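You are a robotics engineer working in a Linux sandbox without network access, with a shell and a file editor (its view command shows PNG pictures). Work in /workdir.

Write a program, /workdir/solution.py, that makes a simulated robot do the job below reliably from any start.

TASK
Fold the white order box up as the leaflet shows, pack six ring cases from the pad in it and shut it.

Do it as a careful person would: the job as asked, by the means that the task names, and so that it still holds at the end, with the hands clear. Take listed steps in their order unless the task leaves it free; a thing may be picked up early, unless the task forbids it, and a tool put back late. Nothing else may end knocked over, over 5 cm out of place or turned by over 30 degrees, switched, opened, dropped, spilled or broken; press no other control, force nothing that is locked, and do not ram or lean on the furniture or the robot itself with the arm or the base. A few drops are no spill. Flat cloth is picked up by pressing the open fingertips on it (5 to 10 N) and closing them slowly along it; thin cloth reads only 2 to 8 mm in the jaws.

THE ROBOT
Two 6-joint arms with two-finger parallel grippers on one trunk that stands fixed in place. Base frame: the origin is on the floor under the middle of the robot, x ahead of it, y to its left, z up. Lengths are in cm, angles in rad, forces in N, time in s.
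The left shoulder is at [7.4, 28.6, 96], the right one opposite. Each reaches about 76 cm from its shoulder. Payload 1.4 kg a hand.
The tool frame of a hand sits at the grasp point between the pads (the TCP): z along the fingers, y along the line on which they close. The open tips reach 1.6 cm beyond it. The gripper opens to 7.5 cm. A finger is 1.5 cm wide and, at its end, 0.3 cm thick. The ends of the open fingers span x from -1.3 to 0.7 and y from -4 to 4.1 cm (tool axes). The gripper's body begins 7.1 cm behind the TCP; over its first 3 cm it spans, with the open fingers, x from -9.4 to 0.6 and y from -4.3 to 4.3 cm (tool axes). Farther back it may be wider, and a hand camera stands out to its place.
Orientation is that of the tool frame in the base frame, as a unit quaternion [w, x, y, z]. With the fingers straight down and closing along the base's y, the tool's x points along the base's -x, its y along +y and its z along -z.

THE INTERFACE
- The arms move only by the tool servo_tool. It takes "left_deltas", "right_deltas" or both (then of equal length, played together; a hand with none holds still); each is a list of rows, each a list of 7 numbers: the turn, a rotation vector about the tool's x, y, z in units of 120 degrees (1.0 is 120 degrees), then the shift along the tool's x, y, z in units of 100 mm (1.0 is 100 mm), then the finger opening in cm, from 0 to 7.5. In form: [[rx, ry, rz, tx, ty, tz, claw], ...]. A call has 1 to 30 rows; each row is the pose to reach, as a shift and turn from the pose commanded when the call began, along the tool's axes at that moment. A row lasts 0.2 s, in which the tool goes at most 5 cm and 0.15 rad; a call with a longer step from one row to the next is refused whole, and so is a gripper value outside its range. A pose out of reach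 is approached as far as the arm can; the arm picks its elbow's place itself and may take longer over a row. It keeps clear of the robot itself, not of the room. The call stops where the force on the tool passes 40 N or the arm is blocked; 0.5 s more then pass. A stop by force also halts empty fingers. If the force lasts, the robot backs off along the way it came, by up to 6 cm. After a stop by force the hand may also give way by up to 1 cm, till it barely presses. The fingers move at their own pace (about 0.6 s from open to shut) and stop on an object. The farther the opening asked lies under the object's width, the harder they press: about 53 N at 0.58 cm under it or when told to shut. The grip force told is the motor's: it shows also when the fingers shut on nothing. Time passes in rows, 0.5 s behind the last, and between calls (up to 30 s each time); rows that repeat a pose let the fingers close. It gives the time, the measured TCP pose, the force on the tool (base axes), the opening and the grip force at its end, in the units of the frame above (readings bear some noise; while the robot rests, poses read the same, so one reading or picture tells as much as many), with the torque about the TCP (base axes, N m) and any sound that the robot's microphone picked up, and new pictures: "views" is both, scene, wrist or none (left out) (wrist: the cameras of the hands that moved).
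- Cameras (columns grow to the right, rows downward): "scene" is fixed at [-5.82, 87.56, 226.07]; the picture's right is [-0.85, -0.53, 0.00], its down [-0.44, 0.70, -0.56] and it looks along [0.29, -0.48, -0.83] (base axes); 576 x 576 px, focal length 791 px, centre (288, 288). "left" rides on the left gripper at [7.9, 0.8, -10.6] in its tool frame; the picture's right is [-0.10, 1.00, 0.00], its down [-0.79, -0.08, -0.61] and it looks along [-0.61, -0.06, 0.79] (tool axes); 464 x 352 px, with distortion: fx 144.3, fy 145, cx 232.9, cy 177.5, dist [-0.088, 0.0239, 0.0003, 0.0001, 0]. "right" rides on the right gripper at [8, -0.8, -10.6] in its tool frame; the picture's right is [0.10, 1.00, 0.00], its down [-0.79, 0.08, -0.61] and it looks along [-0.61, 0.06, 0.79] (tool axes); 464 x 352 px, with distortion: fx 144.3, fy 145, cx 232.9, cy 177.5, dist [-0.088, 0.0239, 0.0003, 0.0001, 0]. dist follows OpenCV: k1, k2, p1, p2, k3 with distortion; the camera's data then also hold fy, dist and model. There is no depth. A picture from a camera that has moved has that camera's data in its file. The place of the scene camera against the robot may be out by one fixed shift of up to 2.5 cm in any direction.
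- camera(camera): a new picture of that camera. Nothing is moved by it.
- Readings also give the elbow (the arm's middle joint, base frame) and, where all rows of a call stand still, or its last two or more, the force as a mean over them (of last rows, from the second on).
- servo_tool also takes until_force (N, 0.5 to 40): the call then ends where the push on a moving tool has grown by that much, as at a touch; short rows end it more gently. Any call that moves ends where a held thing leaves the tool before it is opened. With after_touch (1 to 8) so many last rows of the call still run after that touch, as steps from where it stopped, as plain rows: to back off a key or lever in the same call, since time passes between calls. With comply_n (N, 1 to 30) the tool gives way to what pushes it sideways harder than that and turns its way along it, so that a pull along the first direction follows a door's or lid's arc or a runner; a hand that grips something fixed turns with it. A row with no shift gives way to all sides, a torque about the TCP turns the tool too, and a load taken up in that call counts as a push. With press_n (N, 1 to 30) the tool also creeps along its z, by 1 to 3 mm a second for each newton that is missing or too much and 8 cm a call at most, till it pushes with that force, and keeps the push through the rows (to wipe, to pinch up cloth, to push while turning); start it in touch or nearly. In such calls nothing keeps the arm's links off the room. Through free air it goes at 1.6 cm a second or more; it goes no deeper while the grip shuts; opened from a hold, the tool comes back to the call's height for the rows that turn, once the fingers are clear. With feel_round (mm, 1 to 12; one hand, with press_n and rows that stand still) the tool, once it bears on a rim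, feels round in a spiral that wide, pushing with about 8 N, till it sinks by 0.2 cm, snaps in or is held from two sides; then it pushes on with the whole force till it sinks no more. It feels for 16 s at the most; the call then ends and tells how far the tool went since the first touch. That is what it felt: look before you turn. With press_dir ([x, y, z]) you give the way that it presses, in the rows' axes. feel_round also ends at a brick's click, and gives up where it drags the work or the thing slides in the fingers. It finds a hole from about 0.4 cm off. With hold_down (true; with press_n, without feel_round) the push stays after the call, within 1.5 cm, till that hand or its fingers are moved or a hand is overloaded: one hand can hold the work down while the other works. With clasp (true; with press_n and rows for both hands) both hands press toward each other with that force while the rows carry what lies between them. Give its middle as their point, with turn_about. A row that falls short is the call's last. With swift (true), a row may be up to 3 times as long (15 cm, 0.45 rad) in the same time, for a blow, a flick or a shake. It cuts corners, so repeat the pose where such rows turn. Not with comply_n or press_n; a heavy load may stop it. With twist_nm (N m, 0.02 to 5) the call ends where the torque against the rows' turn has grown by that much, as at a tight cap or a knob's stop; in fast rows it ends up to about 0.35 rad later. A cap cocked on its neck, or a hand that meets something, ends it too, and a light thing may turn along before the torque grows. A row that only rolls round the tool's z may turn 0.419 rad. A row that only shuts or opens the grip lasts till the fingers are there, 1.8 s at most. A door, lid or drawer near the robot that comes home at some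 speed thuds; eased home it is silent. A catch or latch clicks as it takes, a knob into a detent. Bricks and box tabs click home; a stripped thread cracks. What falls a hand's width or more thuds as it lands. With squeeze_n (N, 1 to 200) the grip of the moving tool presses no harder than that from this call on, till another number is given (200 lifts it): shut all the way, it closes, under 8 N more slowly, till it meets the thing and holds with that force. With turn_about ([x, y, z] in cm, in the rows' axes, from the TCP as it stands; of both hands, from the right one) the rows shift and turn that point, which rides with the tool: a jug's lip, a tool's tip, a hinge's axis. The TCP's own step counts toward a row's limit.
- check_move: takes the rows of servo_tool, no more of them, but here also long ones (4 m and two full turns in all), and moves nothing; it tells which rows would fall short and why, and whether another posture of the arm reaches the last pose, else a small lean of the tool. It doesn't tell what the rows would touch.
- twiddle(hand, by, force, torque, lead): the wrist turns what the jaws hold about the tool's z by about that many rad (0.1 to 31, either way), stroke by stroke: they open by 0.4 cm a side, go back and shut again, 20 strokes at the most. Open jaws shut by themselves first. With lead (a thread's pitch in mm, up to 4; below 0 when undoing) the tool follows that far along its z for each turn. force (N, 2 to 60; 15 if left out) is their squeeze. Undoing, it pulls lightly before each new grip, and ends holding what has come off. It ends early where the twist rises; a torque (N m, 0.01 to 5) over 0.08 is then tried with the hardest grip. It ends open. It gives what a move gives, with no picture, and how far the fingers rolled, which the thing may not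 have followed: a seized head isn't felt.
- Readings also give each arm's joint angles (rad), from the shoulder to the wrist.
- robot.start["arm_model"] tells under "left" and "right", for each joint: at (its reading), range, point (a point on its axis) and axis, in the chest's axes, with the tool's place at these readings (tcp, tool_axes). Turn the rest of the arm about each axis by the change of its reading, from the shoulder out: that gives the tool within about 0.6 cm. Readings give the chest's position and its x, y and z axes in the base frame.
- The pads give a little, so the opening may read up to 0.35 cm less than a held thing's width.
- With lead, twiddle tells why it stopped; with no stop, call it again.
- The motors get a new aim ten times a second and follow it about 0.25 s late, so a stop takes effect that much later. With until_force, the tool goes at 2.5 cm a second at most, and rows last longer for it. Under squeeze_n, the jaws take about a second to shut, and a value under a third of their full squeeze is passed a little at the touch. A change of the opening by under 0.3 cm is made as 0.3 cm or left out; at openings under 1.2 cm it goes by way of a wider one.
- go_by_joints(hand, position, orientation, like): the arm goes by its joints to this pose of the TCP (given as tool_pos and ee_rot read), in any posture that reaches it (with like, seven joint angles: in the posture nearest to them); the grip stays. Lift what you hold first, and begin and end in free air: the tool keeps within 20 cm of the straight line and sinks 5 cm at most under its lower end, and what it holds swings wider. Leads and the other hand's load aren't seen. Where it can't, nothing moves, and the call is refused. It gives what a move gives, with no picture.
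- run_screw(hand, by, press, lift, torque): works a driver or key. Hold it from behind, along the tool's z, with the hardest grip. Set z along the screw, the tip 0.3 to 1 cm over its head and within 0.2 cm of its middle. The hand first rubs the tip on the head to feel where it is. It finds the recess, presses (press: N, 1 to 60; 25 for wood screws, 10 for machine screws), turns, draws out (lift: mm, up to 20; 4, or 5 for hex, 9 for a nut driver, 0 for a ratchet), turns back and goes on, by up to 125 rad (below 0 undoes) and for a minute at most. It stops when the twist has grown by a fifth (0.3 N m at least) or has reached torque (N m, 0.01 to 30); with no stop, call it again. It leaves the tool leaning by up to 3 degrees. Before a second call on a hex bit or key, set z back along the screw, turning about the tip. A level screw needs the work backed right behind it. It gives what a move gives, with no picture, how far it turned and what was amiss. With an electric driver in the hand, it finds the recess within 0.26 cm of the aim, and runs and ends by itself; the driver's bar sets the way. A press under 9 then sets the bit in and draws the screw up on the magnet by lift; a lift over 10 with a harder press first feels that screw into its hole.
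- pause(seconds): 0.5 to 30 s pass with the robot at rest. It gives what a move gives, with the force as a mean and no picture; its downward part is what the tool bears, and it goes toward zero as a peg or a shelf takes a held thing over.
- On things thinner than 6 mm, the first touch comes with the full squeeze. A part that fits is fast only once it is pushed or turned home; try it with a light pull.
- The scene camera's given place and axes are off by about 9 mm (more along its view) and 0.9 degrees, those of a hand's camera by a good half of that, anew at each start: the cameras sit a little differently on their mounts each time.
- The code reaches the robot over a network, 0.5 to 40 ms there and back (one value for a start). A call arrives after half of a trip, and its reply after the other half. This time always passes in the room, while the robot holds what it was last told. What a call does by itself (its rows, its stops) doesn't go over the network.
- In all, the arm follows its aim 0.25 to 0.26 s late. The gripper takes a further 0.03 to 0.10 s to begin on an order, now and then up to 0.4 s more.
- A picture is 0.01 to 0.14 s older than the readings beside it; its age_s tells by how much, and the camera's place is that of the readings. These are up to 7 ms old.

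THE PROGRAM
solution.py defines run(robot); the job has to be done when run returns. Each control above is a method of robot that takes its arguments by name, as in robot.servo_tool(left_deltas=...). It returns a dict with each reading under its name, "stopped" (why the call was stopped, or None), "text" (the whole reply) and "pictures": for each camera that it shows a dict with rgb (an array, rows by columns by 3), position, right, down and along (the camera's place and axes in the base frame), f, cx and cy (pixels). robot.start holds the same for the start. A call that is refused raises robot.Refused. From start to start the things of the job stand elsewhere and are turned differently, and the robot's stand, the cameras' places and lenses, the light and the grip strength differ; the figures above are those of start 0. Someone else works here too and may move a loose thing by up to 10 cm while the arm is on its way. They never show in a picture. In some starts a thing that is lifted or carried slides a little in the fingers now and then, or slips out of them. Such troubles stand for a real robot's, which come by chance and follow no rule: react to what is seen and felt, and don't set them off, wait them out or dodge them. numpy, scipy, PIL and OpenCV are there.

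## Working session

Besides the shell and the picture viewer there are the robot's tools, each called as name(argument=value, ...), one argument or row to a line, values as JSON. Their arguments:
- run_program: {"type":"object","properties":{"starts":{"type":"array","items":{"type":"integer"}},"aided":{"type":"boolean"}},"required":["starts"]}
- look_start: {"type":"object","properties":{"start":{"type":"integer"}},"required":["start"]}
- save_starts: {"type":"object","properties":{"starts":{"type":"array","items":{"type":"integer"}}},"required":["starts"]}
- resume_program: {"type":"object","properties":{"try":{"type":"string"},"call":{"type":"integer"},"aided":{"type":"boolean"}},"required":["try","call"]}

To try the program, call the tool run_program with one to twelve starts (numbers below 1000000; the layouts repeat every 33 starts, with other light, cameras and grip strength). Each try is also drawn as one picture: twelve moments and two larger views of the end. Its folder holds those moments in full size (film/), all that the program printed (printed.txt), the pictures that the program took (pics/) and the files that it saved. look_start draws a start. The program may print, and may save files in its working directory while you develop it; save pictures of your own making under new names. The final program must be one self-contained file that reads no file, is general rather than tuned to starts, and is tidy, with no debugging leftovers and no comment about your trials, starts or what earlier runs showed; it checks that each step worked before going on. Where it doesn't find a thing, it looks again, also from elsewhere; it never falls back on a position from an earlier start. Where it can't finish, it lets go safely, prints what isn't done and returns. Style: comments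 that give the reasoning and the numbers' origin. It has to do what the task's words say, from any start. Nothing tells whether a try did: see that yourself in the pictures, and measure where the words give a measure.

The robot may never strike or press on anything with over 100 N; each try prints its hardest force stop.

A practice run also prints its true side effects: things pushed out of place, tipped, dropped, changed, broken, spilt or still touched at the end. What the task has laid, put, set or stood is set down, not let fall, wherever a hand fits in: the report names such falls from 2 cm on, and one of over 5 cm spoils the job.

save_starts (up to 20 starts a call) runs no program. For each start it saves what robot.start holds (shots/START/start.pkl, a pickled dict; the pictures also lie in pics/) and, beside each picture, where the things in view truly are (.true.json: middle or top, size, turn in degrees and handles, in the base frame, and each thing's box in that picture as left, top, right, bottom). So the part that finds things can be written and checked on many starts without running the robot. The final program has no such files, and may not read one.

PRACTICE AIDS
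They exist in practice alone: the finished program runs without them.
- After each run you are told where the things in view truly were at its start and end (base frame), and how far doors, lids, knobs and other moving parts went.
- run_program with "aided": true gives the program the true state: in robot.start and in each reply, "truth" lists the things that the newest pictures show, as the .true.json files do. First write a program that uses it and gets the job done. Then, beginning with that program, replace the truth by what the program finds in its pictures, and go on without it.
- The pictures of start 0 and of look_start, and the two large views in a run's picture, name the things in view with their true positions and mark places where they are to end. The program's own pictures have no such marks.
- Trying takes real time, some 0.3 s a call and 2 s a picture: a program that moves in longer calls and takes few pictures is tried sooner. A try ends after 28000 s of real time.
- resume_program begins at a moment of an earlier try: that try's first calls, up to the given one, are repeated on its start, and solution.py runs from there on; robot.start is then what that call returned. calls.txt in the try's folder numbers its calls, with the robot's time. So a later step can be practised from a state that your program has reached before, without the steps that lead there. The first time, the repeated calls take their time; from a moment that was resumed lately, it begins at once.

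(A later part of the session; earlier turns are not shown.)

```bash
cd /workdir && cat src/j_job.py
```

```text
# ----------------------------------------------------------------------------------------------- job

class Job:
    """The steps of the leaflet, each checked in pictures and repeated where it has not worked."""

    def __init__(self, rig):
        self.rig, self.left, self.right = rig, rig.left, rig.right
        self.box = self.pad = self.farthest = None
        self.home = 14                          # the y at which the box suits both arms best
        self.loose = SIDES + ['inner wall']     # the creases that are being worked on
        self.seen = False                       # whether the box was looked at since it was last touched
        self.locked = False                     # whether the front wall is home
        self.packed = 0                         # how many cases have been set down in it
        self.unsuited = {}                      # for each step, the places where it was out of reach after all

    # ---- looking

    def fit(self, views, loose):
        """The box as some views show it, and the share of its edges that they confirm.

        At the right place that is 0.35 to 0.75, by the light and the camera. At a wrong one it stays under 0.35.
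        """
        clues, boxes = [Clues(view, self.farthest) for view in views], []
        for reach, swing in ((4, 12), (13, 30)):
            boxes += [follow(self.box, clues, loose, reach, swing)]
            if 'front wall' in loose and self.rig.clicks:
                boxes += [follow(self.box.folded(LOCKED), clues, BACK_EARS, reach, swing)]
            box = max(boxes, key=lambda box: sum(clue.score(box, PANELS) for clue in clues))
            share, count = agreement(box, clues)
            report('fit', self.box, box, loose, share, count)
            if share > 0.4 and count > 40 * len(views):
                break
        return box, share * (count > 40 * len(views))

    def look(self, arm=None):
        """Find the box and the angles of its loose creases. What is doubtful or unexpected has to be seen twice."""
        if self.seen:
            return self.box.angles
        if not arm:
            arm = self.left
            self.rig.park(self.right)
        views, earlier = [], None
        for pair in islice(outlooks(self.rig, arm, self.box, self.loose), 6):
            for waypoint in pair:
                self.rig.travel(arm, waypoint)
                views += [self.rig.view(arm)]
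            keep('look', views[-2:], self.box)
            box, share = self.fit(views[-2:], self.loose)
            if share > 0.4 and apart(box, self.box) < 3.5 and all(abs(box.angles[n] - self.box.angles[n]) < 35 for n in PANELS):
                self.box, self.seen = box, True
            elif share > 0.3 and earlier and apart(box, earlier) < 1.5:
                self.box = self.box.moved(box.x, box.y, box.yaw)
                self.box, self.seen = self.fit(views[-4:], self.loose)[0], True
            if self.seen:
                return self.box.angles
            earlier = box if share > 0.3 else None
        raise Trouble('the box is not to be seen')

    def look_for_pad(self):
        """Find the pad's outline, which the box has to keep off."""
        views = []
        for y in (-12, -27, -42, 3, 18):
            views += [overview(self.rig, self.right, np.array([max(38, self.rig.edge + 11), y, TABLE + 19]))]
            self.pad = find_pad(views, self.rig.edge)
            if len(views) > 1 and self.pad is not None:
                log('pad', self.pad.round(1).tolist())
                return self.rig.park(self.right)
        raise Trouble('the pad is not to be seen')

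    # ---- making room

    def room(self, box):
        """How far the box could move toward the pad, and how far away from the robot."""
        points = box.rim()
        rim = np.concatenate([np.linspace(a, b, 25) for a, b in zip(self.pad, np.roll(self.pad, 1, 0))])
        low = points[points[:, 2] < TABLE + 3.6, None, :2] - rim              # lower than the cases' tops
        # Behind the box stands its leaflet. The table is taken to be free only as far as the blank lay, or 57 cm.
        return np.min(low[..., 1], where=abs(low[..., 0]) < 2, initial=99), self.farthest - points[:, 0].max()

    def suits(self, box, steps, margin):
        to_pad, to_leaflet = self.room(box)
        if to_pad < self.pad_room - 1.5 * (1 - margin) or to_leaflet < 1.5 * (margin - 1) or box.x < self.rig.edge + 6:
            return False
        if min(box.y - self.home, to_pad - self.pad_room) > 4:        # other things stand at the table's left end
            return False
        try:
            for step in steps:
                step(Rehearsal(self.rig, margin), box.folded({}))
        except OutOfReach:
            return False
        return True

    @property
    def pad_room(self):
        return 1.6 if self.locked else 4     # until the front is locked a hand works in front of it

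    def best_place(self, steps, unsuited, margins):
        """The place nearest to the usual one at which the steps can be done."""
        usual, places = max(41, self.rig.edge + 9.5), []
        for x, yaw in product(usual + np.arange(-6, 9.1, 1.5), range(-32, 33, 8)):
            least = self.home - self.room(self.box.moved(x, self.home, yaw))[0] + self.pad_room + 0.01
            places += [self.box.moved(x, y, yaw) for y in {max(y, least) for y in (self.home - 6, self.home)}]
        places = [box for box in places if all(apart(box, other) > 2.5 for other in unsuited)]
        places.sort(key=lambda box: abs(box.x - usual) + 0.4 * abs(box.y - self.home) + 0.15 * abs(box.yaw))
        return need(next((box for margin in margins for box in places if self.suits(box, steps, margin)), None), 'every place for the box')

    def slide_to(self, goal):
        """Slide the box to a place, or a part of the way."""
        box = self.box
        if box.yaw - goal.yaw > 70:             # a half turn goes by stages, with the lid passing on the robot's side
            goal = box.moved(self.rig.edge + 16, max(box.y, self.home), box.yaw - 60)
        path = []
        for place in np.linspace([box.x, box.y, box.yaw], [goal.x, goal.y, goal.yaw], 3 + int(apart(box, goal)))[1:]:
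            path += [box.moved(*place)]
            path[-1].y += np.clip(1 - self.room(path[-1])[0], 0, len(path))
        handles = sorted(SIDES, key=lambda name: -box.angles[name])
        for step in [partial(carry, path=path)] + [partial(lift, name=name) for name in handles if box.angles[name] < 12] + [
                partial(carry, path=path[:len(path) // 2])]:
            try:
                return step(self.rig, box)
            except OutOfReach:
                self.rig.park(self.left)
        raise Trouble('the box cannot be moved')

    def place(self, *steps, unsuited=(), margins=(1, 0.4, 0)):
        """Bring the box to where these steps can be done, unless it is there."""
        for _ in range(10):
            self.rig.park(self.right, self.left)
            if all(apart(self.box, other) > 1.2 for other in unsuited) and self.suits(self.box, steps, 0):
                return
            goal = self.best_place(steps, unsuited, margins)
            if apart(self.box, goal) < 1.2:     # a slide has ended beside this goal, so aim as far beyond it
                goal = goal.moved(2 * goal.x - self.box.x, 2 * goal.y - self.box.y, 2 * goal.yaw - self.box.yaw)
            log('place', self.box.x, self.box.y, self.box.yaw, '->', goal.x, goal.y, goal.yaw)
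            self.look()
            self.slide_to(goal)
            self.seen = False
            self.look()
        raise Trouble('the box could not be put in a place to work at')

    def place_for_folding(self, names, *steps):
        """The less the hand can lean over a panel, the more it drags the box instead of folding the panel."""
        for lean in (43, 40, 37):
            with suppress(OutOfReach):
                return self.place(*[partial(overbend, name=name, least_lean=lean) for name in names], *steps, margins=[1])
        self.place(*[partial(overbend, name=name) for name in names], *steps)

    def attempt(self, step, **options):
        """Do a step. If it turns out to be out of reach, move the box instead."""
        if self.room(self.box)[0] < -0.3:       # the box has crept up to the pad
            with suppress(OutOfReach):
                self.place(partial(step, **options))
        self.seen = False
        try:
            step(self.rig, self.box, **options)
            return True
        except OutOfReach as why:
            log('  cannot', step.__name__, why, DEV.get('short'))
            unsuited = self.unsuited.setdefault((step, str(options)), [])
            unsuited += [self.box.folded({})]
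            self.place(partial(step, **options), unsuited=unsuited)
            return False

    # ---- the leaflet's steps

    def start_panel(self, name, goal):
        """Get a flat panel off the table, up to an angle of `goal`."""
        for _ in range(10):
            angle = self.look()[name]
            if angle > goal:
                return
            self.attempt(stand if angle > 9 else roll_onto if name in WINGS else lift, name=name)
        raise Trouble(f'the {name} does not come off the table')

    def fold_square(self, name, goal):
        """Fold a panel until it rests about square."""
        for _ in range(8):
            self.start_panel(name, 15)
            if self.box.angles[name] > goal:
                return
            self.place_for_folding([name])
            goal -= self.attempt(overbend, name=name)             # further tries gain less and less
        raise Trouble(f'the {name} does not stay up')

    def raise_sides(self):
        self.place_for_folding(SIDES)
        for name in sorted(SIDES, key=lambda name: -self.box.angles[name]):
            self.loose += [ear for ear in FRONT_EARS + BACK_EARS if PANELS[ear][0] == name and ear not in self.loose]
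            self.fold_square(name, 86)

    def set_ears(self, names, goal):
        for slack in (0, 0, 0, 2, 4, 6, 8, 10):
            angles = self.look()
            open_ones = [name for name in names if angles[name] < goal - slack]
            if not open_ones:
                return
            self.attempt(fold_ears, names=open_ones)
        raise Trouble('the ears do not stay folded in')

    def turn_ears_in(self):
        self.start_panel('inner wall', 10)      # the ears would be in the way of that later
        self.set_ears(BACK_EARS, 86)
        self.set_ears(FRONT_EARS, 76)

    def close_front(self):
        """Roll the front strip over the ears. The sides have to stand square, or the ears' tops wedge in the fold."""
        self.loose = SIDES + FRONT_EARS + BACK_EARS + STRIP
        upright = dict.fromkeys(SIDES, 84)
        for _ in range(16):
            angles = self.look()
            leaning = [name for name in SIDES if angles[name] < upright[name]]
            if angles['front wall'] > 75:       # unless it is locked, it springs back to about 50
                self.box, self.locked = self.box.folded(LOCKED), True
                return
            if min(angles[name] for name in FRONT_EARS) < 65:
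                self.set_ears(FRONT_EARS, 74)
            elif leaning:                       # folding an ear pulls its side wall outward
                for name in leaning:
                    upright[name] -= 3 * self.attempt(stand, name=name)
            elif sum(angles[name] for name in STRIP) < 9:
                self.attempt(lift, name='inner wall')
            else:
                self.attempt(raise_front if angles['front wall'] < 32 else lock_front)
        raise Trouble('the front wall does not lock')

    def fold_flap(self):
        """The flap has to rest near 70 degrees. Flatter, it cannot be tucked in. Squarer, it does not keep the lid shut."""
        self.start_panel('lid flap', 30)
        lean = 40
        for goal in (64, 64, 62, 60, 55):
            if self.attempt(bend_flap, lean=lean):
                if self.look()['lid flap'] > goal:
                    return
                lean += min(12, 1.5 * (69 - self.box.angles['lid flap']))
        raise Trouble('the lid flap does not stay up')

    def crease_lid(self):
        """Crease the flap and the wings while the table backs the lid. A wing under 85 degrees lands on the side wall."""
        self.loose, self.seen, self.home = BACK_EARS + WINGS + ['lid flap'], False, 11
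        at_the_flap = partial(lift, name='lid flap'), partial(bend_flap, lean=44)
        try:
            self.place_for_folding(WINGS, *at_the_flap, *[partial(roll_onto, name=name) for name in WINGS])
        except OutOfReach:
            self.place(*at_the_flap)
        self.fold_flap()
        for name in WINGS:
            self.start_panel(name, 9)
        for name in WINGS:
            self.fold_square(name, 87)

    def raise_lid(self):
        def all_at_the_lid(rig, box):
            packing_plan(rig, box.moved(box.x + 0.5, box.y + 0.7, box.yaw))     # the box creeps a little
            for step in (start_lid, raise_back, packing_plan, shut_lid):
                step(rig, box)

        self.home = 4
        for goal in (84, 90, 93):
            self.set_ears(BACK_EARS, goal)      # the back wall would jam on them
            self.place(all_at_the_lid)
            for _ in range(4):
                angles = self.look()
                if angles['back wall'] + angles['lid'] < 2.5:
                    if self.attempt(start_lid):
                        self.loose = BACK_EARS + COVER
                elif self.attempt(raise_back):
                    break
            if self.look(self.right)['back wall'] > 25:
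                return
        raise Trouble('the back wall does not stay up')

    # ---- packing and shutting

    def cases_in(self, view):
        """The ring cases that a view shows in the box and those outside it, each as centre and yaw."""
        inside, outside = [], []
        for centre, yaw, score in find_cases(view):
            X, Y, _ = self.box.local(centre)
            off_pad = -cv2.pointPolygonTest(self.pad, centre[:2].tolist(), True)
            if abs(X) < SIDE_X and abs(Y) < BACK_Y:
                inside += [(centre, yaw)]
            elif off_pad < 1 or score > 0.6 and (off_pad < 12 or np.hypot(X, Y) < 25):        # other things are blue, too
                outside += [(centre, yaw)]
        return inside, outside

    def next_case(self):
        """The case outside the box that is nearest to the arm, so that the hand's camera passes over none."""
        middle = np.r_[self.pad.mean(0), TABLE + 17]
        for point in (middle - [7, 0, 0], middle + [-12, 10, 0], middle + [2, -6, 0], self.box.at(-8, -14, 19), self.box.at(8, -12, 19)):
            cases = self.cases_in(overview(self.rig, self.right, point))[1]
            if cases:
                return min(cases, key=lambda case: np.linalg.norm(case[0] - self.right.root))

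    def pack_one(self, centre, yaw, index):
        """Try to bring a case to the place with this index. True if it was held until it stood there."""
        rig, arm = self.rig, self.right
        for _ in range(3):                      # look again from close by, in case it has been moved
            heading, slant, there = choose_grip(arm, centre, yaw, packing_plan(rig, self.box)[index][2])
            rig.travel(arm, case_grip(arm, centre, heading, slant, OPEN, 7))
            cases = self.cases_in(rig.view(arm))[1]
            if not cases:
                return False
            before, (centre, yaw) = centre, min(cases, key=lambda case: np.linalg.norm(case[0] - centre))
            if np.linalg.norm(centre - before) < 2:
                break
        heading, slant, there = choose_grip(arm, centre, yaw, packing_plan(rig, self.box)[index][2])
        report('case', centre, yaw, heading, slant, there)
        if not pick_case(rig, centre, heading, slant):
            return False
        try:
            return self.bring_case(index, there)
        except Trouble:                         # back onto the pad with it
            rig.travel(arm, case_grip(arm, centre, heading, slant, CASE - 0.4, 5.5), 3)
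            set_case(rig, centre, heading, slant)
            raise

    def bring_case(self, index, slant):
        """Carry the held case over its place, check that the box is still there and set the case down."""
        rig, arm = self.rig, self.right
        for rise in (6.2, 7, 6.2):
            place, heading, _ = packing_plan(rig, self.box)[index]
            rig.travel(arm, case_grip(arm, place, heading, slant, CASE - 0.4, rise), 3)       # the arm sags as it swings
            if not holds_case(arm):
                return False
            before, view = self.box, rig.view(arm)
            keep('over', [view], self.box)
            box, share = self.fit([view], [])
            if share > 0.3 and apart(box, before) < 1:          # two views found it better than this one can
                break
            self.box = box if share > 0.4 else before
        set_case(rig, *packing_plan(rig, self.box)[index][:2], slant)
        return True

    def count_cases(self):
        """The centres of the cases in the box."""
        self.seen = False
        self.look(self.right)
        views = [overview(self.rig, self.right, self.box.at(X, -1, 17)) for X in (7, 1)]
        keep('count', views, self.box)
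        centres = []
        for centre, _ in sum((self.cases_in(view)[0] for view in views), []):
            if all(np.linalg.norm(centre - other) > 3 for other in centres):
                centres += [centre]
        return centres

    def free_places(self, centres):
        return [i for i, (place, *_) in enumerate(packing_plan(self.rig, self.box))
                if all(abs(self.box.axes.T @ (centre - place)).max() > 4.3 for centre in centres)]

    def pack(self):
        self.loose = COVER
        if not self.suits(self.box, [packing_plan], 0):
            self.place(packing_plan, shut_lid)
        free = self.free_places(self.count_cases() if self.packed else [])
        for _ in range(14):
            case = self.next_case()
            if case and free and self.pack_one(*case, free[0]):
                free, self.packed = free[1:], self.packed + 1
                if free:
                    continue
            centres = self.count_cases()        # one may have slipped from the fingers into the box
            log('count', [self.box.local(centre)[:2].round(1).tolist() for centre in centres])
            if len(centres) >= 6 or self.packed >= 6 and not case:
                return
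            free = self.free_places(centres)
        raise Trouble('not all six ring cases are in the box')

    def shut(self):
        for _ in range(5):
            self.rig.park(self.right)
            if not self.attempt(shut_lid):
                continue
            if self.count_cases():              # from the front, a lid that has sprung open can pass for a shut one
                if self.box.angles['lid'] > 60:
                    self.box, self.seen = self.box.folded(SPRUNG_OPEN), False
                    self.look(self.right)
            elif self.box.angles['back wall'] + self.box.angles['lid'] > 172:       # 163 with the flap on the wall
                return
        raise Trouble('the lid does not stay shut')

    def prepare(self):
        self.box = survey(self.rig)
        self.look_for_pad()
        self.farthest = 0
        self.farthest = max(57, self.rig.edge + 31, -self.room(self.box)[1])

    def withdraw(self):
        for arm in (self.right, self.left):
            try:
                self.rig.park(arm)
            except (Trouble, self.rig.robot.Refused) as trouble:
                print(f'The {arm.name} hand is not parked: {trouble}.')


def apart(a, b):
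    """How far, roughly, the walls of one box are from those of another."""
    return np.hypot(a.x - b.x, a.y - b.y) + abs(a.yaw - b.yaw) / 4


def main(robot):
    job = Job(Rig(robot))
    stages = [('finding the things', job.prepare), ('raising the sides', job.raise_sides), ('turning the ears in', job.turn_ears_in),
              ('locking the front wall', job.close_front), ('creasing the lid', job.crease_lid),
              ('raising the back wall', job.raise_lid), ('packing', job.pack), ('shutting the lid', job.shut)]
    setbacks = 0
    while stages and setbacks < 3:              # a stage begins from what it sees, so it can be begun anew
        try:
            stages[0][1]()
            log('DONE', stages[0][0], stamp())
            stages.pop(0)
        except (Trouble, robot.Refused) as trouble:
            print(f'Setback in {stages[0][0]}: {trouble}.')
            log('SETBACK', trouble, DEV.get('short'))
            setbacks, job.seen = setbacks + 1, False
            job.withdraw()
    job.withdraw()
    if stages:
        print(f'Not done: {", ".join(name for name, _ in stages)}.')
```

```bash
cd /workdir && cat src/a_core.py
```

```text
"""Fold the white order box, pack six ring cases in it and shut it.

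Lengths are in cm, forces in N and angles in degrees, except joint angles and rotation vectors (rad).
"""
import copy
import re
from bisect import bisect
from contextlib import contextmanager, suppress
from functools import partial
from itertools import islice, product, takewhile

import cv2
import numpy as np
from scipy.ndimage import maximum_filter1d
from scipy.optimize import least_squares
from scipy.spatial.transform import Rotation

TABLE = 75.0                                    # height of the table's top
UP = np.array([0.0, 0.0, 1.0])
TIP = np.array([-0.3, 0.0, 1.6])                # middle between the fingers' ends, in tool axes
OPEN = 7.5
# Corners of the fingers' broad ends, the gripper's body and the camera, from TIP.
BULK = np.array([[x, side * y, z] for side in (1, -1) for x, y, z in
                 ((-9.2, 2.5, -5.7), (-9.1, 4.3, -8.7), (0.9, 4.3, -8.7), (9.7, 2, -10.7))])
DOWN = np.diag([-1.0, 1.0, -1.0])               # fingers down, the camera on the robot's side


class Trouble(Exception):
    """A step that did not work and cannot be made good."""


class OutOfReach(Trouble):
    """A step that the arms cannot do where the box is."""


def need(found, what):
    """Passes on what was found; where there is nothing, `what` is out of reach."""
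    if not found:
        raise OutOfReach(f'{what} is out of reach')
    return found


def sin(degrees):
    return np.sin(np.radians(degrees))


def cos(degrees):
    return np.cos(np.radians(degrees))


def unit(v):
    return np.asarray(v, float) / np.linalg.norm(v)


def turn(vector):
    return cv2.Rodrigues(np.asarray(vector, float))[0]


def turn_of(R):
    return Rotation.from_matrix(R).as_rotvec()


def yawed(degrees):
    return turn(np.radians(degrees) * UP)


def wrapped(degrees):
    return (degrees + 180) % 360 - 180


def tool_axes(along, closing):
    """Orientation with the fingers pointing `along` and closing as nearly along `closing` as they can."""
    z = unit(along)
    y = unit(closing - z * (z @ closing))
    return np.column_stack([np.cross(y, z), y, z])


# ---------------------------------------------------------------------------------------------- arms

class Arm:
    """Closed-form model of one arm (lengths from robot.start["arm_model"]) and its calibration.

    A waypoint is an array of the six joint angles, as the motors read them, and the finger opening.
    """
    LOW = np.array([-2.583, -1.536, 0.45, -1.536, 0.035, -2.059])     # the elbow is kept off full stretch
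    HIGH = np.array([3.019, 2.059, 3.054, 1.536, 3.107, 2.059])
    STIFFNESS = np.array([7500, 7500, 7500, 1000, 1000, 1000.0])      # N cm per rad, measured by pressing
    UPPER, FORE, BEND = 26.4, 25.23, 0.2402
    PARK = np.array([-0.3, 0.05, 1.7, 1.3, np.pi / 2, -0.3, OPEN])    # high up, and out of the other arm's way

    def __init__(self, name, start):
        self.name = name
        self.side = 1 if name == 'right' else -1
        self.root = np.array([6.0, -30.0 * self.side, 96.0])
        self.offsets = np.zeros(6)              # true joint angles less the readings
        self.shift = np.zeros(3)                # true place of the arm less the nominal one
        self.mount = np.zeros(6)                # turn and shift of the camera on its mount, in tool axes
        self.read(start)
        self.sent = np.r_[self.q, min(OPEN, self.width)]      # the waypoint that the robot aims at
        self.lost = False                       # whether a stop has left that aim in doubt

    def read(self, reply):
        self.q = np.delete(reply[self.name + '_joint angles'], 2)     # the third reading is a dummy
        self.width = reply[self.name + '_gripper_width']
        self.grip = reply[self.name + '_grasp_force']
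        self.force = np.array(reply[self.name + '_ft_force'])
        w, x, y, z = reply[self.name + '_ee_rot']
        self.reading = np.array(reply[self.name + '_tool_pos']), Rotation.from_quat([x, y, z, w]).as_matrix()

    def forward(self, q):
        """Nominal TCP position, tool axes and Jacobian at joint angles q."""
        azimuth = self.side * q[0]
        out = np.array([np.cos(azimuth), np.sin(azimuth), 0])
        across = np.cross(UP, out)

        def link(angle):
            return out * np.sin(angle) + UP * np.cos(angle)

        shoulder = self.root + 2 * out
        elbow = shoulder + self.UPPER * link(q[1])
        wrist = elbow + self.FORE * link(q[1] + q[2] - self.BEND)
        stem = link(q[1] + q[2] + q[3])
        centre = wrist + 7.4 * stem
        x0 = np.cross(across, stem)
        swing = self.side * (np.pi / 2 - q[4])
        z = stem * np.cos(swing) + across * np.sin(swing)
        x = x0 * np.cos(self.side * q[5]) + np.cross(z, x0) * np.sin(self.side * q[5])
        p = centre + 4.4 * x + 16.64 * z
        axes = np.array([self.side * UP, across, across, across, self.side * x0, self.side * z])
        points = np.array([self.root, shoulder, elbow, wrist, centre, centre])
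        return p, np.column_stack([x, np.cross(z, x), z]), np.c_[np.cross(axes, p - points), axes].T

    def inverse(self, p, R):
        """Nominal joint angles for a TCP pose; NaN where the pose is too far."""
        centre = p - 4.4 * R[:, 0] - 16.64 * R[:, 2] - self.root
        azimuth = np.arctan2(centre[1], centre[0])
        out = np.array([np.cos(azimuth), np.sin(azimuth), 0])
        across = np.cross(UP, out)
        z = R[:, 2]
        pitch = np.arctan2(z @ out, z[2]) % (2 * np.pi)
        stem = out * np.sin(pitch) + UP * np.cos(pitch)
        wrist = centre - 7.4 * stem
        r, h = wrist @ out - 2, wrist[2]
        c = (r * r + h * h - self.UPPER ** 2 - self.FORE ** 2) / (2 * self.UPPER * self.FORE)
        if abs(c) > 1:
            return np.full(6, np.nan)
        fold = np.arccos(c)
        raised = np.arctan2(r, h) - np.arctan2(self.FORE * np.sin(fold), self.UPPER + self.FORE * c)
        x0 = np.cross(across, stem)
        return np.array([self.side * azimuth, raised, fold + self.BEND, pitch - raised - fold - self.BEND,
                         np.pi / 2 - self.side * np.arcsin(np.clip(z @ across, -1, 1)),
                         self.side * np.arctan2(R[:, 0] @ np.cross(z, x0), R[:, 0] @ x0)])

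    def slack(self, waypoint):
        """How far (rad) a waypoint keeps off the joints' limits, as read and in truth; below 0 it is out of reach."""
        q = np.array([waypoint[:6], waypoint[:6] + self.offsets])
        return -1.0 if np.isnan(q).any() else min((q - self.LOW).min(), (self.HIGH - q).min())

    def facing(self, point, pitch=0.0):
        """Tool axes for an unbent wrist at this point, the fingers pitched outward from straight down."""
        return yawed(np.degrees(np.arctan2(*(point - self.root)[1::-1]))) @ turn([0, -np.radians(pitch), 0]) @ DOWN

    def tip(self, q=None):
        """True middle between the fingers' ends, and true tool axes."""
        p, R, _ = self.forward((self.q if q is None else q[:6]) + self.offsets)
        return p + self.shift + R @ TIP, R

    def aim(self, tip, R, opening, push=None, at=None):
        """Waypoint that truly puts the fingers' ends at `tip`, pushing with the force `push` at the point `at`.

        The joints are springs, so a force is made by commanding each joint past its place by torque / stiffness.
        Its angles are NaN where the pose is too far, the wrist would be at its stop or the hand would lie on the table.
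        """
        p = tip - R @ TIP
        q = self.inverse(p - self.shift, R)
        if not (abs(q[3]) < np.pi / 2 and tip[2] + (BULK @ R[2]).min() > TABLE + 0.5):
            q = np.full(6, np.nan)
        elif push is not None:
            lever = (tip if at is None else at) - p
            q = q + self.forward(q)[2].T @ np.r_[push, np.cross(lever, push)] / self.STIFFNESS
        return np.r_[q - self.offsets, opening]


class Rig:
    """The robot: plays waypoints on one arm or both and keeps the readings."""

    def __init__(self, robot):
        self.robot = robot
        self.left, self.right = self.arms = [Arm(name, robot.start) for name in ('left', 'right')]
        self.reply = robot.start
        self.clicks = 0                         # how many the microphone has heard
        self.edge = None                        # x of the table's near edge
        self.nearest = 29.5                     # at a smaller x a hand meets the robot's trunk

    def take(self, reply):
        self.reply = reply
        self.clicks += 'click' in reply['text']
        for arm in self.arms:
            arm.read(reply)
        return reply

    @staticmethod
    def rows_between(arm, a, b):
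        """Rows needed from waypoint a to b: a row may go 5 cm and 0.15 rad."""
        steps = np.linspace(a[:6], b[:6], 5)
        poses = [arm.forward(q)[:2] for q in steps]
        pace = max(max(np.linalg.norm(p1 - p0) / 4.6, np.linalg.norm(turn_of(R0.T @ R1)) / 0.14)
                   for (p0, R0), (p1, R1) in zip(poses, poses[1:]))
        return max(1, int(np.ceil(4 * pace)))

    @staticmethod
    def rows(arm, way):
        """Waypoints as the robot takes them: turns and shifts from its present aim, in the tool's axes."""
        p0, R0, _ = arm.forward(arm.sent)
        poses = [arm.forward(w) for w in way]
        return {arm.name + '_deltas': [[*(turn_of(R0.T @ R) / np.radians(120)).tolist(), *(R0.T @ (p - p0) / 10).tolist(),
                                        float(np.clip(w[6], 0, OPEN))] for w, (p, R, _) in zip(way, poses)]}

    def clear(self, arm, way):
        """Whether an arm can take these waypoints without meeting its limits, the trunk or the other arm."""
        if min(map(arm.slack, way)) < 0.02:
            return False
        some = list(np.linspace(arm.sent, way[0], 4)[1:-1]) + [way[i] for i in np.linspace(0, len(way) - 1, 12).astype(int)]
        return 'fall short' not in self.robot.check_move(**self.rows(arm, some))['text']

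    def steps(self, arm, way):
        return [w for a, b in zip([arm.sent, *way], way) for w in np.linspace(a, b, self.rows_between(arm, a, b) + 1)[1:]]

    def move(self, arm, *way):
        """Take an arm through waypoints. True if it got to the end."""
        need(min(map(arm.slack, way)) > -0.03, f'a pose of the {arm.name} hand')
        steps, slides = self.steps(arm, way), 0
        while steps:
            part, steps = steps[:30], steps[30:]
            reply = self.take(self.robot.servo_tool(**self.rows(arm, part)))
            arm.sent = part[-1]
            # A wrist that was pressed past its range falls short in the first row alone, which does no harm.
            if reply['stopped'] or re.search(r'out of reach(?![^\n(]*row 1 \()', reply['text']):
                log('   STOP', why(self))
                self.after_stop(arm)
                slides += 1
                if 'left the tool' not in str(reply['stopped']) or slides > 15:
                    return False
                # Card that slides between the fingers ends a call as if it were lost. Here it is meant to slide.
                row = int(re.search(r'stopped in row (\d+)', reply['text'])[1])
                steps = self.steps(arm, part[row - 1:] + steps)
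        return True

    def after_stop(self, arm):
        """After a stop both arms aim at about where they are. The other one may have been pressing, and does so again."""
        other = self.left if arm is self.right else self.right
        aim = other.sent
        for each in self.arms:
            each.sent, each.lost = np.r_[each.q, each.sent[6]], True
        if abs(aim - other.sent).max() > 0.05:
            self.take(self.robot.servo_tool(**self.rows(other, self.steps(other, [aim]))))
            other.sent = aim

    def fly(self, arm, *way):
        """A move that ends in free air. Rows are relative, so an aim that is in doubt is set anew there."""
        self.move(arm, *way)
        if arm.lost or abs(arm.q - way[-1][:6]).max() > 0.05:
            p, R, _ = arm.forward(way[-1])
            x, y, z, w = Rotation.from_matrix(R).as_quat()
            try:
                self.take(self.robot.go_by_joints(hand=arm.name, position=p.tolist(), orientation=[w, x, y, z],
                                                  like=np.insert(way[-1][:6], 2, 0).tolist()))
            except self.robot.Refused as refusal:
                log('   REFUSED', str(refusal)[:200])
                raise OutOfReach(f'a pose of the {arm.name} hand is out of reach') from refusal
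            log('   resync', arm.name, (arm.q - way[-1][:6]).round(3), self.reply['t'])
            arm.sent, arm.lost = np.r_[way[-1][:6], arm.sent[6]], False

    def travel(self, arm, goal, arch=0.0):
        """Go from one place in free air to another, keeping `arch` above the lower of the two where the arm can."""
        lowest, way = min(arm.tip(arm.sent)[0][2], arm.tip(goal)[0][2]) + arch, []
        for w in np.linspace(arm.sent, goal, 2 + self.rows_between(arm, arm.sent, goal) // (1 if arch else 4))[1:-1]:
            tip, R = arm.tip(w)
            raised = (arm.aim(tip + share * max(0, lowest - tip[2]) * UP, R, w[6]) for share in (1, 0.7, 0.4))
            way += [next((option for option in raised if arm.slack(option) > 0), w)]
        self.fly(arm, *way, goal)

    def rise(self, arm):
        """Go straight up, to above the raised lid if the arm can."""
        tip, R = arm.tip(arm.sent)
        way = [arm.aim(tip + z * UP, R, arm.sent[6]) for z in np.arange(3, TABLE + 25 - tip[2], 3)]
        way = list(takewhile(lambda w: arm.slack(w) > 0, way))
        if way:
            self.move(arm, *way)

    def park(self, *arms):
        for arm in arms:
            if abs(arm.PARK - arm.sent).max() > 0.01:
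                if max(0.1, arm.sent[6]) < arm.width < 1.5:       # a step that was broken off has left card in the jaws
                    self.move(arm, *[np.r_[arm.q, 3]] * 4)
                self.rise(arm)
                self.travel(arm, arm.PARK)

    def first_clear(self, arm, ways):
        """The first of some lists of waypoints that the arm can take, or None."""
        return next((way for way in ways if self.clear(arm, way)), None)

    def view(self, arm=None):
        """A new picture from an arm's camera, or else from the scene camera."""
        for _ in range(8 if arm else 0):        # the soft arm swings on after a move, and a picture is a little old
            before = arm.q
            self.take(self.robot.pause(seconds=0.5))
            if abs(arm.q - before).max() < 0.004:
                break
        name = arm.name if arm else 'scene'
        return View(self.robot.camera(camera=name)['pictures'][name], arm)


class Rehearsal(Rig):
    """Stands in for the rig, so that a step's own checks tell whether it could be done. Nothing moves.

    The margin, 0 to 1, narrows the joints' ranges and the table, for a place that the box will only get near.
    """

    def __init__(self, rig, margin):
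        self.rig, self.edge, self.nearest, self.clicks = rig, rig.edge + margin, rig.nearest + margin, rig.clicks
        self.left, self.right = self.arms = [copy.copy(arm) for arm in rig.arms]
        for arm in self.arms:
            arm.LOW, arm.HIGH = Arm.LOW + 0.04 * margin, Arm.HIGH - 0.04 * margin
            arm.LOW[2] += 0.16 * margin         # near full stretch a centimetre takes this much of the elbow's range

    def clear(self, arm, way):
        return min(map(arm.slack, way)) > 0.02 and self.rig.clear(getattr(self.rig, arm.name), way)

    def move(self, arm, *way):
        arm.sent, arm.q, arm.width = way[-1], way[-1][:6], way[-1][6]
        return True

    fly = travel = move
```

```bash
cd /workdir && cat src/b_model.py dev.py
```

```text
# ----------------------------------------------------------------------------------------------- box
# Box axes: origin on the table under the middle of the floor panel, Y toward the lid, z up. The left side is at -X.
# The blank's outline and creases were measured in rectified pictures of it.

CARD = 0.3
SIDE_X, EAR_Y, FRONT_Y, TOP_Y, INNER_Y, INNER_END = 10.15, 7.82, -8.16, -13.05, -13.75, -18.55
BACK_Y, LID_Y, FLAP_Y, FLAP_END, WING_X = 8.16, 12.96, 28.35, 32.35, 9.76
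SIDE_WIDTH, WING_WIDTH = 4.93, 4.14


def mirrored(points):
    return [(-x, y) for x, y in points][::-1]


def box_panels():
    """name: (parent, a point of its crease, the crease's axis, outline), all as the blank lies flat."""
    def both(points):
        return points + mirrored(points)

    table = {
        'floor': (None, (0, 0), (1, 0), both([(SIDE_X, FRONT_Y), (SIDE_X, BACK_Y)])),
        'front wall': ('floor', (0, FRONT_Y), (-1, 0), both([(10.3, TOP_Y), (10.3, FRONT_Y)])),
        'wall top': ('front wall', (0, TOP_Y), (-1, 0), both([(9.9, INNER_Y), (9.9, TOP_Y)])),
        'inner wall': ('wall top', (0, INNER_Y), (-1, 0), both(
            [(3.85, INNER_END), (3.95, -18.85), (7.2, -18.85), (7.3, INNER_END), (9.6, INNER_END), (9.9, INNER_Y)])),
        'back wall': ('floor', (0, BACK_Y), (1, 0), both([(10.2, BACK_Y), (10.2, LID_Y)])),
        'lid': ('back wall', (0, LID_Y), (1, 0), both([(WING_X, LID_Y), (WING_X, FLAP_Y)])),
        'lid flap': ('lid', (0, FLAP_Y), (1, 0), both([(9.22, FLAP_Y), (8.1, FLAP_END)])),
    }
    edge = SIDE_X + SIDE_WIDTH
    for hand, s in (('left', -1), ('right', 1)):
        mine = list if s > 0 else mirrored
        side = hand + ' side'
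        table[side] = ('floor', (s * SIDE_X, 0), (0, -s),
                       mine([(SIDE_X, -EAR_Y), (edge, -EAR_Y), (edge, EAR_Y), (SIDE_X, EAR_Y)]))
        table[hand + ' front ear'] = (side, (0, -EAR_Y), (-1, 0), mine(
            [(10.55, -14.0), (13.95, -14.0), (14.9, -12.0), (14.9, -EAR_Y), (10.55, -EAR_Y)]))
        table[hand + ' back ear'] = (side, (0, EAR_Y), (1, 0), mine(
            [(10.55, EAR_Y), (14.9, EAR_Y), (14.9, 11.4), (13.95, 13.35), (10.55, 13.35)]))
        table[hand + ' lid wing'] = ('lid', (s * WING_X, 0), (0, -s), mine(
            [(WING_X, 13.6), (11.2, 14.2), (12.2, 15.3), (13.9, 18.2), (13.9, 26.0), (WING_X, 27.6)]))
    return {name: (parent, np.array([*point, CARD / 2]), np.array([*axis, 0.0]), np.array(outline, float))
            for name, (parent, point, axis, outline) in table.items()}


PANELS = box_panels()
RIMS = {name: np.insert(np.linspace(outline, np.roll(outline, -1, 0), 8, False, axis=1).reshape(-1, 2), 2, CARD / 2, 1)
        for name, (*_, outline) in PANELS.items()}
SIDES, FRONT_EARS, BACK_EARS, WINGS = ([f'left {part}', f'right {part}']
                                       for part in ('side', 'front ear', 'back ear', 'lid wing'))
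STRIP, COVER = ['front wall', 'wall top', 'inner wall'], ['back wall', 'lid', 'lid flap']
LOCKED = dict.fromkeys(SIDES + FRONT_EARS + ['front wall'], 90) | {'wall top': 80, 'inner wall': 99}
SPRUNG_OPEN = {'back wall': 48, 'lid': 46, 'lid flap': 58}


class Box:
    """Where the box is and how far each crease is folded."""

    def __init__(self, x, y, yaw, angles=None):
        self.x, self.y, self.yaw = x, y, yaw
        self.angles = dict.fromkeys(PANELS, 0.0) | (angles or {})

    @property
    def axes(self):
        return yawed(self.yaw)

    def at(self, X, Y, z=0.0):
        """A point given in box axes, in the base frame."""
        return self.axes @ [X, Y, z] + [self.x, self.y, TABLE]

    def local(self, point):
        return (point - np.array([self.x, self.y, TABLE])) @ self.axes

    def folded(self, angles):
        """The same box with some creases at other angles."""
        return Box(self.x, self.y, self.yaw, self.angles | angles)

    def moved(self, x, y, yaw):
        """The same box in another place."""
        return Box(x, y, yaw, self.angles)

    def panel_poses(self):
        """For each panel, the turn and shift that take its flat coordinates to the base frame."""
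        poses = {'floor': (self.axes, self.at(0, 0))}
        for name, (parent, point, axis, _) in PANELS.items():
            if parent:
                R, (Rp, tp) = turn(axis * np.radians(self.angles[name])), poses[parent]
                poses[name] = Rp @ R, Rp @ (point - R @ point) + tp
        return poses

    def rim(self, names=PANELS):
        """Points round these panels, in the base frame."""
        return np.concatenate([RIMS[name] @ R.T + t for name, (R, t) in self.panel_poses().items() if name in names])


def within(outline, xy):
    """Which of the points xy lie inside a polygon."""
    x, y = np.asarray(xy)[:, :1], np.asarray(xy)[:, 1:2]
    a, b = outline, np.roll(outline, -1, 0)
    crossing = (b[:, 0] - a[:, 0]) * (y - a[:, 1]) / (b[:, 1] - a[:, 1] + 1e-12) + a[:, 0]
    return (((a[:, 1] > y) != (b[:, 1] > y)) & (x < crossing)).sum(1) % 2 == 1


# ---- dev hooks
import pickle, os, glob, sys, time
np.set_printoptions(precision=2, suppress=True, linewidth=200)
_LOG = open('log.txt', 'w', buffering=1)
DEV = {'spy': None, 'job': None, 'trace': {}, 'n0': 0, 't': 0}
def log(*a): print(*[round(float(v), 2) if isinstance(v, (float, np.floating)) else v for v in a], file=_LOG)
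TRUE = {'box': None, 'seen': set(), 'cases': []}
def note_truth(reply):
    DEV['t'] = reply.get('t', DEV['t'])
    if not reply.get('truth'): return
    box = TRUE['box'] = TRUE['box'] or Box(0, 0, 0); TRUE['seen'] = set(); TRUE['cases'] = []
    for t in reply['truth']:
        n = t['name']
        if n == 'white order box': box.x, box.y, box.yaw = *t['centre'][:2], (t['yaw'] + 90) % 360 - 90; TRUE['tilt'] = t.get('tilt', 0); TRUE['seen'].add('floor')
        elif n.startswith('white order box ') and 'now' in t: box.angles[n[16:]] = t['now']; TRUE['seen'].add(n[16:])
        elif n == 'pad':
            if 'pad' in TRUE and np.linalg.norm(TRUE['pad'] - t['centre']) > 0.7: log('   PAD MOVED', stamp(), (t['centre'] - TRUE['pad']).round(1)); del TRUE['pad']
            TRUE.setdefault('pad', np.array(t['centre']))
        elif n == 'ring case': TRUE['cases'].append((np.array(t['centre']), t['yaw'], t.get('tilt', 0)))
def short(n): return ''.join(w[0] for w in n.split())
def brief(box): return ' '.join('%s=%.0f' % (short(n), a) for n, a in box.angles.items() if abs(a) > 1.5)
def why(rig):
    return ' | '.join(l for l in rig.reply['text'].split('\n') if 'stopped' in l or 'reach' in l)[:170]
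def stamp(): return '#%d/%.0fs' % (DEV['n0'] + (DEV['spy'].n if DEV['spy'] else 0), DEV['t'])
class Spy:
    """passes calls on, notes the truth, counts calls"""
    def __init__(s, robot): s.r = robot; s.start = robot.start; s.Refused = robot.Refused; s.n = 0; note_truth(robot.start); DEV['spy'] = s
    def __getattr__(s, name):
        def call(**k):
            if DEV['t'] > DEV.get('limit', 1e9): raise SystemError('dev time limit')
            s.n += 1; r = getattr(s.r, name)(**k); note_truth(r)
            if name == 'check_move' and 'fall short' in r['text']: DEV['short'] = stamp() + r['text'][:260].replace('\n', ' ')
            for l in r['text'].split('\n'):
                if any(w in l for w in ('click', 'thud', 'crack')): log('   SOUND', stamp(), l[:100])
            return r
        return call
def keep(tag, views, box):
    item = (tag, [(v.data, v.R, v.p, v.nudge.copy(), v.arm and v.arm.name) for v in views], box and (box.x, box.y, box.yaw, dict(box.angles)),
            TRUE['box'] and (TRUE['box'].x, TRUE['box'].y, TRUE['box'].yaw, dict(TRUE['box'].angles)), set(TRUE['seen']), list(TRUE['cases']), stamp())
    with open('kept.pkl', 'ab') as f: pickle.dump(item, f)
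def save_state():
    j = DEV['job']
    if j is None or j.pad is None: return
    state = dict(arms=[(a.offsets, a.shift, a.mount, a.sent) for a in j.rig.arms], edge=j.rig.edge, pad=j.pad, far=j.farthest, loose=list(j.loose), home=j.home, locked=j.locked, box=(j.box.x, j.box.y, j.box.yaw, dict(j.box.angles)))
    with open('states.pkl', 'ab') as f: pickle.dump((DEV['n0'] + DEV['spy'].n, state), f)
def load_state(job, run, call):
    best = None
    with open('/workdir/runs/%s/states.pkl' % run, 'rb') as f:
        while True:
            try: n, state = pickle.load(f)
            except EOFError: break
            if n <= call: best = state
    for a, v in zip(job.rig.arms, best['arms']): a.offsets, a.shift, a.mount = v[:3]; a.lost = True
    job.rig.edge, job.pad, job.farthest, job.home, job.box = best['edge'], best['pad'], best['far'], best['home'], Box(*best['box'])
    DEV['n0'] = call; job.loose = best.get('loose', job.loose); job.locked = best.get('locked', False)
    for a in job.rig.arms: job.rig.fly(a, a.sent)
def report(kind, *a):
    T = TRUE['box']
    if kind == 'fit':
        old, box, loose, share, count = a
        text = ' '.join('%s=%.0f%s' % (short(n), box.angles[n], '(%.0f)' % T.angles[n] if T and n in TRUE['seen'] and abs(T.angles[n] - box.angles[n]) > 2.5 else '' if not T or n in TRUE['seen'] else '?') for n in loose)
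        if T: text += ''.join(' !%s=%.0f(%.0f)' % (short(n), box.angles[n], T.angles[n]) for n in TRUE['seen'] if n not in loose and abs(T.angles[n] - box.angles[n]) > 9)
        err = ' err %.1f %.1f %.1f' % (box.x - T.x, box.y - T.y, box.yaw - T.yaw) if T and 'floor' in TRUE['seen'] else ''
        log('  %s %s %.2f/%d at %.1f %.1f %.0f%s %s' % (stamp(), 'see' if share > 0.4 else 'BAD', share, count, box.x, box.y, box.yaw, err, text))
    elif kind == 'rolled':
        rig, c = a
        if T and not isinstance(rig, Rehearsal): log('    rolled', c.along, c.slant, np.round(c.now(), 1), 'w %.1f' % c.arm.width, ' '.join('%s=%.0f' % (short(n), T.angles[n]) for n in SIDES + STRIP), 'mv', c.box.local(T.at(0, 0))[:2].round(1), 'left', c.box.local(rig.left.tip()[0]).round(1))
    elif kind == 'pinched':
        rig, c = a
        if T and not isinstance(rig, Rehearsal): log('    pinched', np.round(c.now(), 1), 'w %.1f g %.0f' % (c.arm.width, c.arm.grip), 'true %.0f' % T.angles[c.name])
    elif kind == 'tuck':
        rig, box, picture = a
        if T and not isinstance(rig, Rehearsal): log('    tuck', box.local(rig.left.tip()[0]).round(1), ' '.join('%s=%.0f' % (short(n), T.angles[n]) for n in COVER + WINGS), 'mv', box.local(T.at(0, 0))[:2].round(1))
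    elif kind == 'pressed':
        rig, c, most = a
        if T and not isinstance(rig, Rehearsal): log('    pressed', most, (c.along, c.slant, c.flip), np.round(c.now(), 1), 'w %.1f f %.0f' % (c.arm.width, np.linalg.norm(c.arm.force)), 'true %.0f' % T.angles[c.name], 'mv', c.box.local(T.at(0, 0))[:2].round(1))
    else:
        centre, yaw = a[:2]
        true = min(TRUE['cases'], key=lambda c: np.linalg.norm(c[0] - centre)) if TRUE['cases'] else None
        log('  %s case' % stamp(), centre[:2].round(1), [round(float(v)) for v in a[1:]], *(['err', (centre - true[0])[:2].round(1), round((yaw - true[1] + 45) % 90 - 45)] if true else []))
def _announce(name):
    f = globals()[name]
    def g(rig, *a, **k):
        if not isinstance(rig, Rehearsal): save_state(); log(stamp(), name, *[v for v in [*a, *k.values()] if isinstance(v, str)])
        return f(rig, *a, **k)
    g.__name__ = name; globals()[name] = g
for _n in 'lift stand overbend bend_flap carry fold_ear raise_front lock_front press_tabs roll_onto start_lid raise_back shut_lid pick_case set_case'.split(): _announce(_n)
_move = Rig.move
def _traced(self, arm, *way):
    n = DEV['trace'].get(sys._getframe(1).f_code.co_name)
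    if not n or isinstance(self, Rehearsal): return _move(self, arm, *way)
    box = DEV['job'].box
    for i in range(0, len(way), n):
        ok = _move(self, arm, *way[i:i + n]); T = TRUE['box']
        ch = ' '.join('%s=%.0f' % (short(k), v) for k, v in T.angles.items() if k in TRUE['seen'] and (k in COVER or k in WINGS and abs(v - 90) > 5)) if T else ''
        log('      ', arm.name[0], box.local(arm.tip()[0]).round(1), 'w %.1f g %.0f f %.0f' % (arm.width, arm.grip, np.linalg.norm(arm.force)), ch, *(['mv', (T.at(0, 0) - box.at(0, 0))[:2].round(1), round(T.yaw - box.yaw)] if T else []))
        if not ok: return False
    return True
Rig.move = _traced
_init = Job.__init__
def _job(self, rig): _init(self, rig); DEV['job'] = self
Job.__init__ = _job
```

```bash
cd /workdir && for s in 134 137 146 147 151 153 154 156 162 163 164; do echo "== $s"; grep -v resync runs/103_start$s/log.txt | awk '/DONE packing/{f=1} f' | grep -v "^ *#.*BAD" | sed 's/^ *//' | cut -c1-150 | head -8; done
```

```text
== 134
DONE packing #812/1191s
#814/1195s shut_lid
tuck [-0.1 -0.4  5.9] bw=90 l=88 lf=92 llw=90 rlw=88 mv [ 0.1 -1. ]
#843/1247s see 0.48/449 at 36.6 9.6 -12 err 0.2 0.4 -0.4 bw=80(88) l=97(93) lf=82(87)
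DONE shutting the lid #851/1257s
== 137
DONE packing #724/1060s
#725/1064s shut_lid
tuck [-0.  -0.5  5.9] bw=90 l=87 lf=93 llw=92 rlw=87 mv [-0.3 -0.7]
#762/1131s see 0.48/350 at 35.5 11.6 -13 err 0.8 1.0 -0.9 bw=96? l=82(94) lf=61(86)
DONE shutting the lid #772/1148s
== 146
DONE packing #862/1232s
#864/1237s shut_lid
tuck [-0.2 -0.4  5.9] bw=91 l=88 lf=92 llw=89 rlw=88 mv [-0.1 -0.9]
#893/1291s see 0.42/458 at 38.3 17.1 -1 err 0.4 1.1 -1.0 bw=95? l=85(94) lf=73(86)
DONE shutting the lid #902/1302s
== 147
DONE packing #774/1089s
#775/1093s shut_lid
tuck [ 0.3 -0.6  6. ] bw=90 l=88 lf=92 llw=89 rlw=92 mv [ 0.1 -1.5]
#806/1147s see 0.41/466 at 36.4 11.1 -12 err 0.3 0.2 -0.3 bw=91(88) l=87(93) lf=72(87)
DONE shutting the lid #814/1156s
== 151
DONE packing #688/986s
#689/989s shut_lid
tuck [ 0.2 -0.8  6.3] bw=91 l=83 lf=55 llw=89 rlw=90 mv [ 0.5 -1.7]
#718/1042s see 0.41/494 at 34.7 9.6 -11 err 0.3 -0.0 0.2 bw=44 l=19(45) lf=81(56)
#726/1050s see 0.48/448 at 34.8 10.3 -11 err 0.4 0.7 -0.1 bw=59? l=23? lf=75(56)
#735/1076s shut_lid
tuck [-0.6 -0.6  6.2] bw=86 l=86 lf=40 llw=89 rlw=90 mv [-0.2  1.4]
#774/1144s see 0.47/1016 at 33.2 12.1 -13 err 0.3 0.0 -0.3 bw=50? l=52 lf=39(36)
== 153
DONE packing #723/1011s
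#725/1015s shut_lid
tuck [-0.5 -0.1  5.4] bw=89 l=92 lf=88 llw=88 rlw=87 mv [-0.4 -0.2]
#755/1067s see 0.44/514 at 40.2 4.3 -1 err 0.5 -0.0 0.1 bw=84(88) l=95 lf=60(85)
DONE shutting the lid #764/1077s
== 154
DONE packing #874/1247s
#876/1251s shut_lid
tuck [ 0.2 -0.9  6.2] bw=91 l=84 lf=54 llw=90 rlw=87 mv [ 0.4 -2. ]
#915/1318s see 0.41/498 at 35.2 8.9 -10 err 0.6 0.5 0.1 bw=45? l=40? lf=59
#924/1328s see 0.41/486 at 35.2 9.4 -9 err 0.6 1.0 0.7 bw=45? l=42 lf=55
#924/1328s see 0.40/971 at 35.3 9.4 -9 err 0.7 1.0 0.6 bw=49? l=38(43) lf=59
#935/1357s shut_lid
tuck [-0.7 -0.6  6.2] bw=86 l=85 lf=41 llw=90 rlw=88 mv [-0.5  1.6]
== 156
DONE packing #717/1001s
#718/1005s shut_lid
tuck [ 0.2 -0.6  6.2] bw=91 l=83 lf=55 llw=90 rlw=87 mv [ 0.6 -2.1]
#756/1072s see 0.40/587 at 35.3 10.3 -8 err 0.4 0.6 0.1 bw=50? l=38(45) lf=63(56)
#765/1082s see 0.48/457 at 35.2 9.8 -8 err 0.3 0.1 -0.3 bw=48? l=36(45) lf=66(56)
#775/1114s shut_lid
tuck [-0.7 -0.6  6.2] bw=90 l=86 lf=39 llw=90 rlw=88 mv [-0.3  1.4]
#815/1182s see 0.43/1151 at 33.7 12.6 -11 err 0.4 0.5 0.0 bw=56? l=48(53) lf=40(35)
== 162
DONE packing #756/1093s
#758/1097s shut_lid
tuck [-0.4 -0.1  5.6] bw=91 l=91 lf=89 llw=90 rlw=90 mv [-0.3 -1.2]
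#787/1148s see 0.51/427 at 39.8 4.8 -0 err 0.5 1.1 -0.5 bw=93(88) l=86(94) lf=59(86)
DONE shutting the lid #796/1159s
== 163
DONE packing #1205/1455s
#1207/1459s shut_lid
tuck [-0.2 -0.3  5.7] bw=90 l=88 lf=92 llw=90 rlw=89 mv [ 0.1 -1.1]
#1237/1513s see 0.42/354 at 36.4 8.7 -9 err 0.4 1.0 -0.1 bw=96(88) l=82(93) lf=63(86)
DONE shutting the lid #1245/1521s
== 164
DONE packing #769/1087s
#770/1091s shut_lid
tuck [-0.  -0.5  5.8] bw=89 l=88 lf=91 llw=90 rlw=92 mv [-0.3 -0.8]
#799/1144s see 0.45/463 at 37.2 15.4 -11 err 0.3 0.5 -0.5 bw=93(88) l=85(93) lf=70(86)
DONE shutting the lid #807/1154s
```

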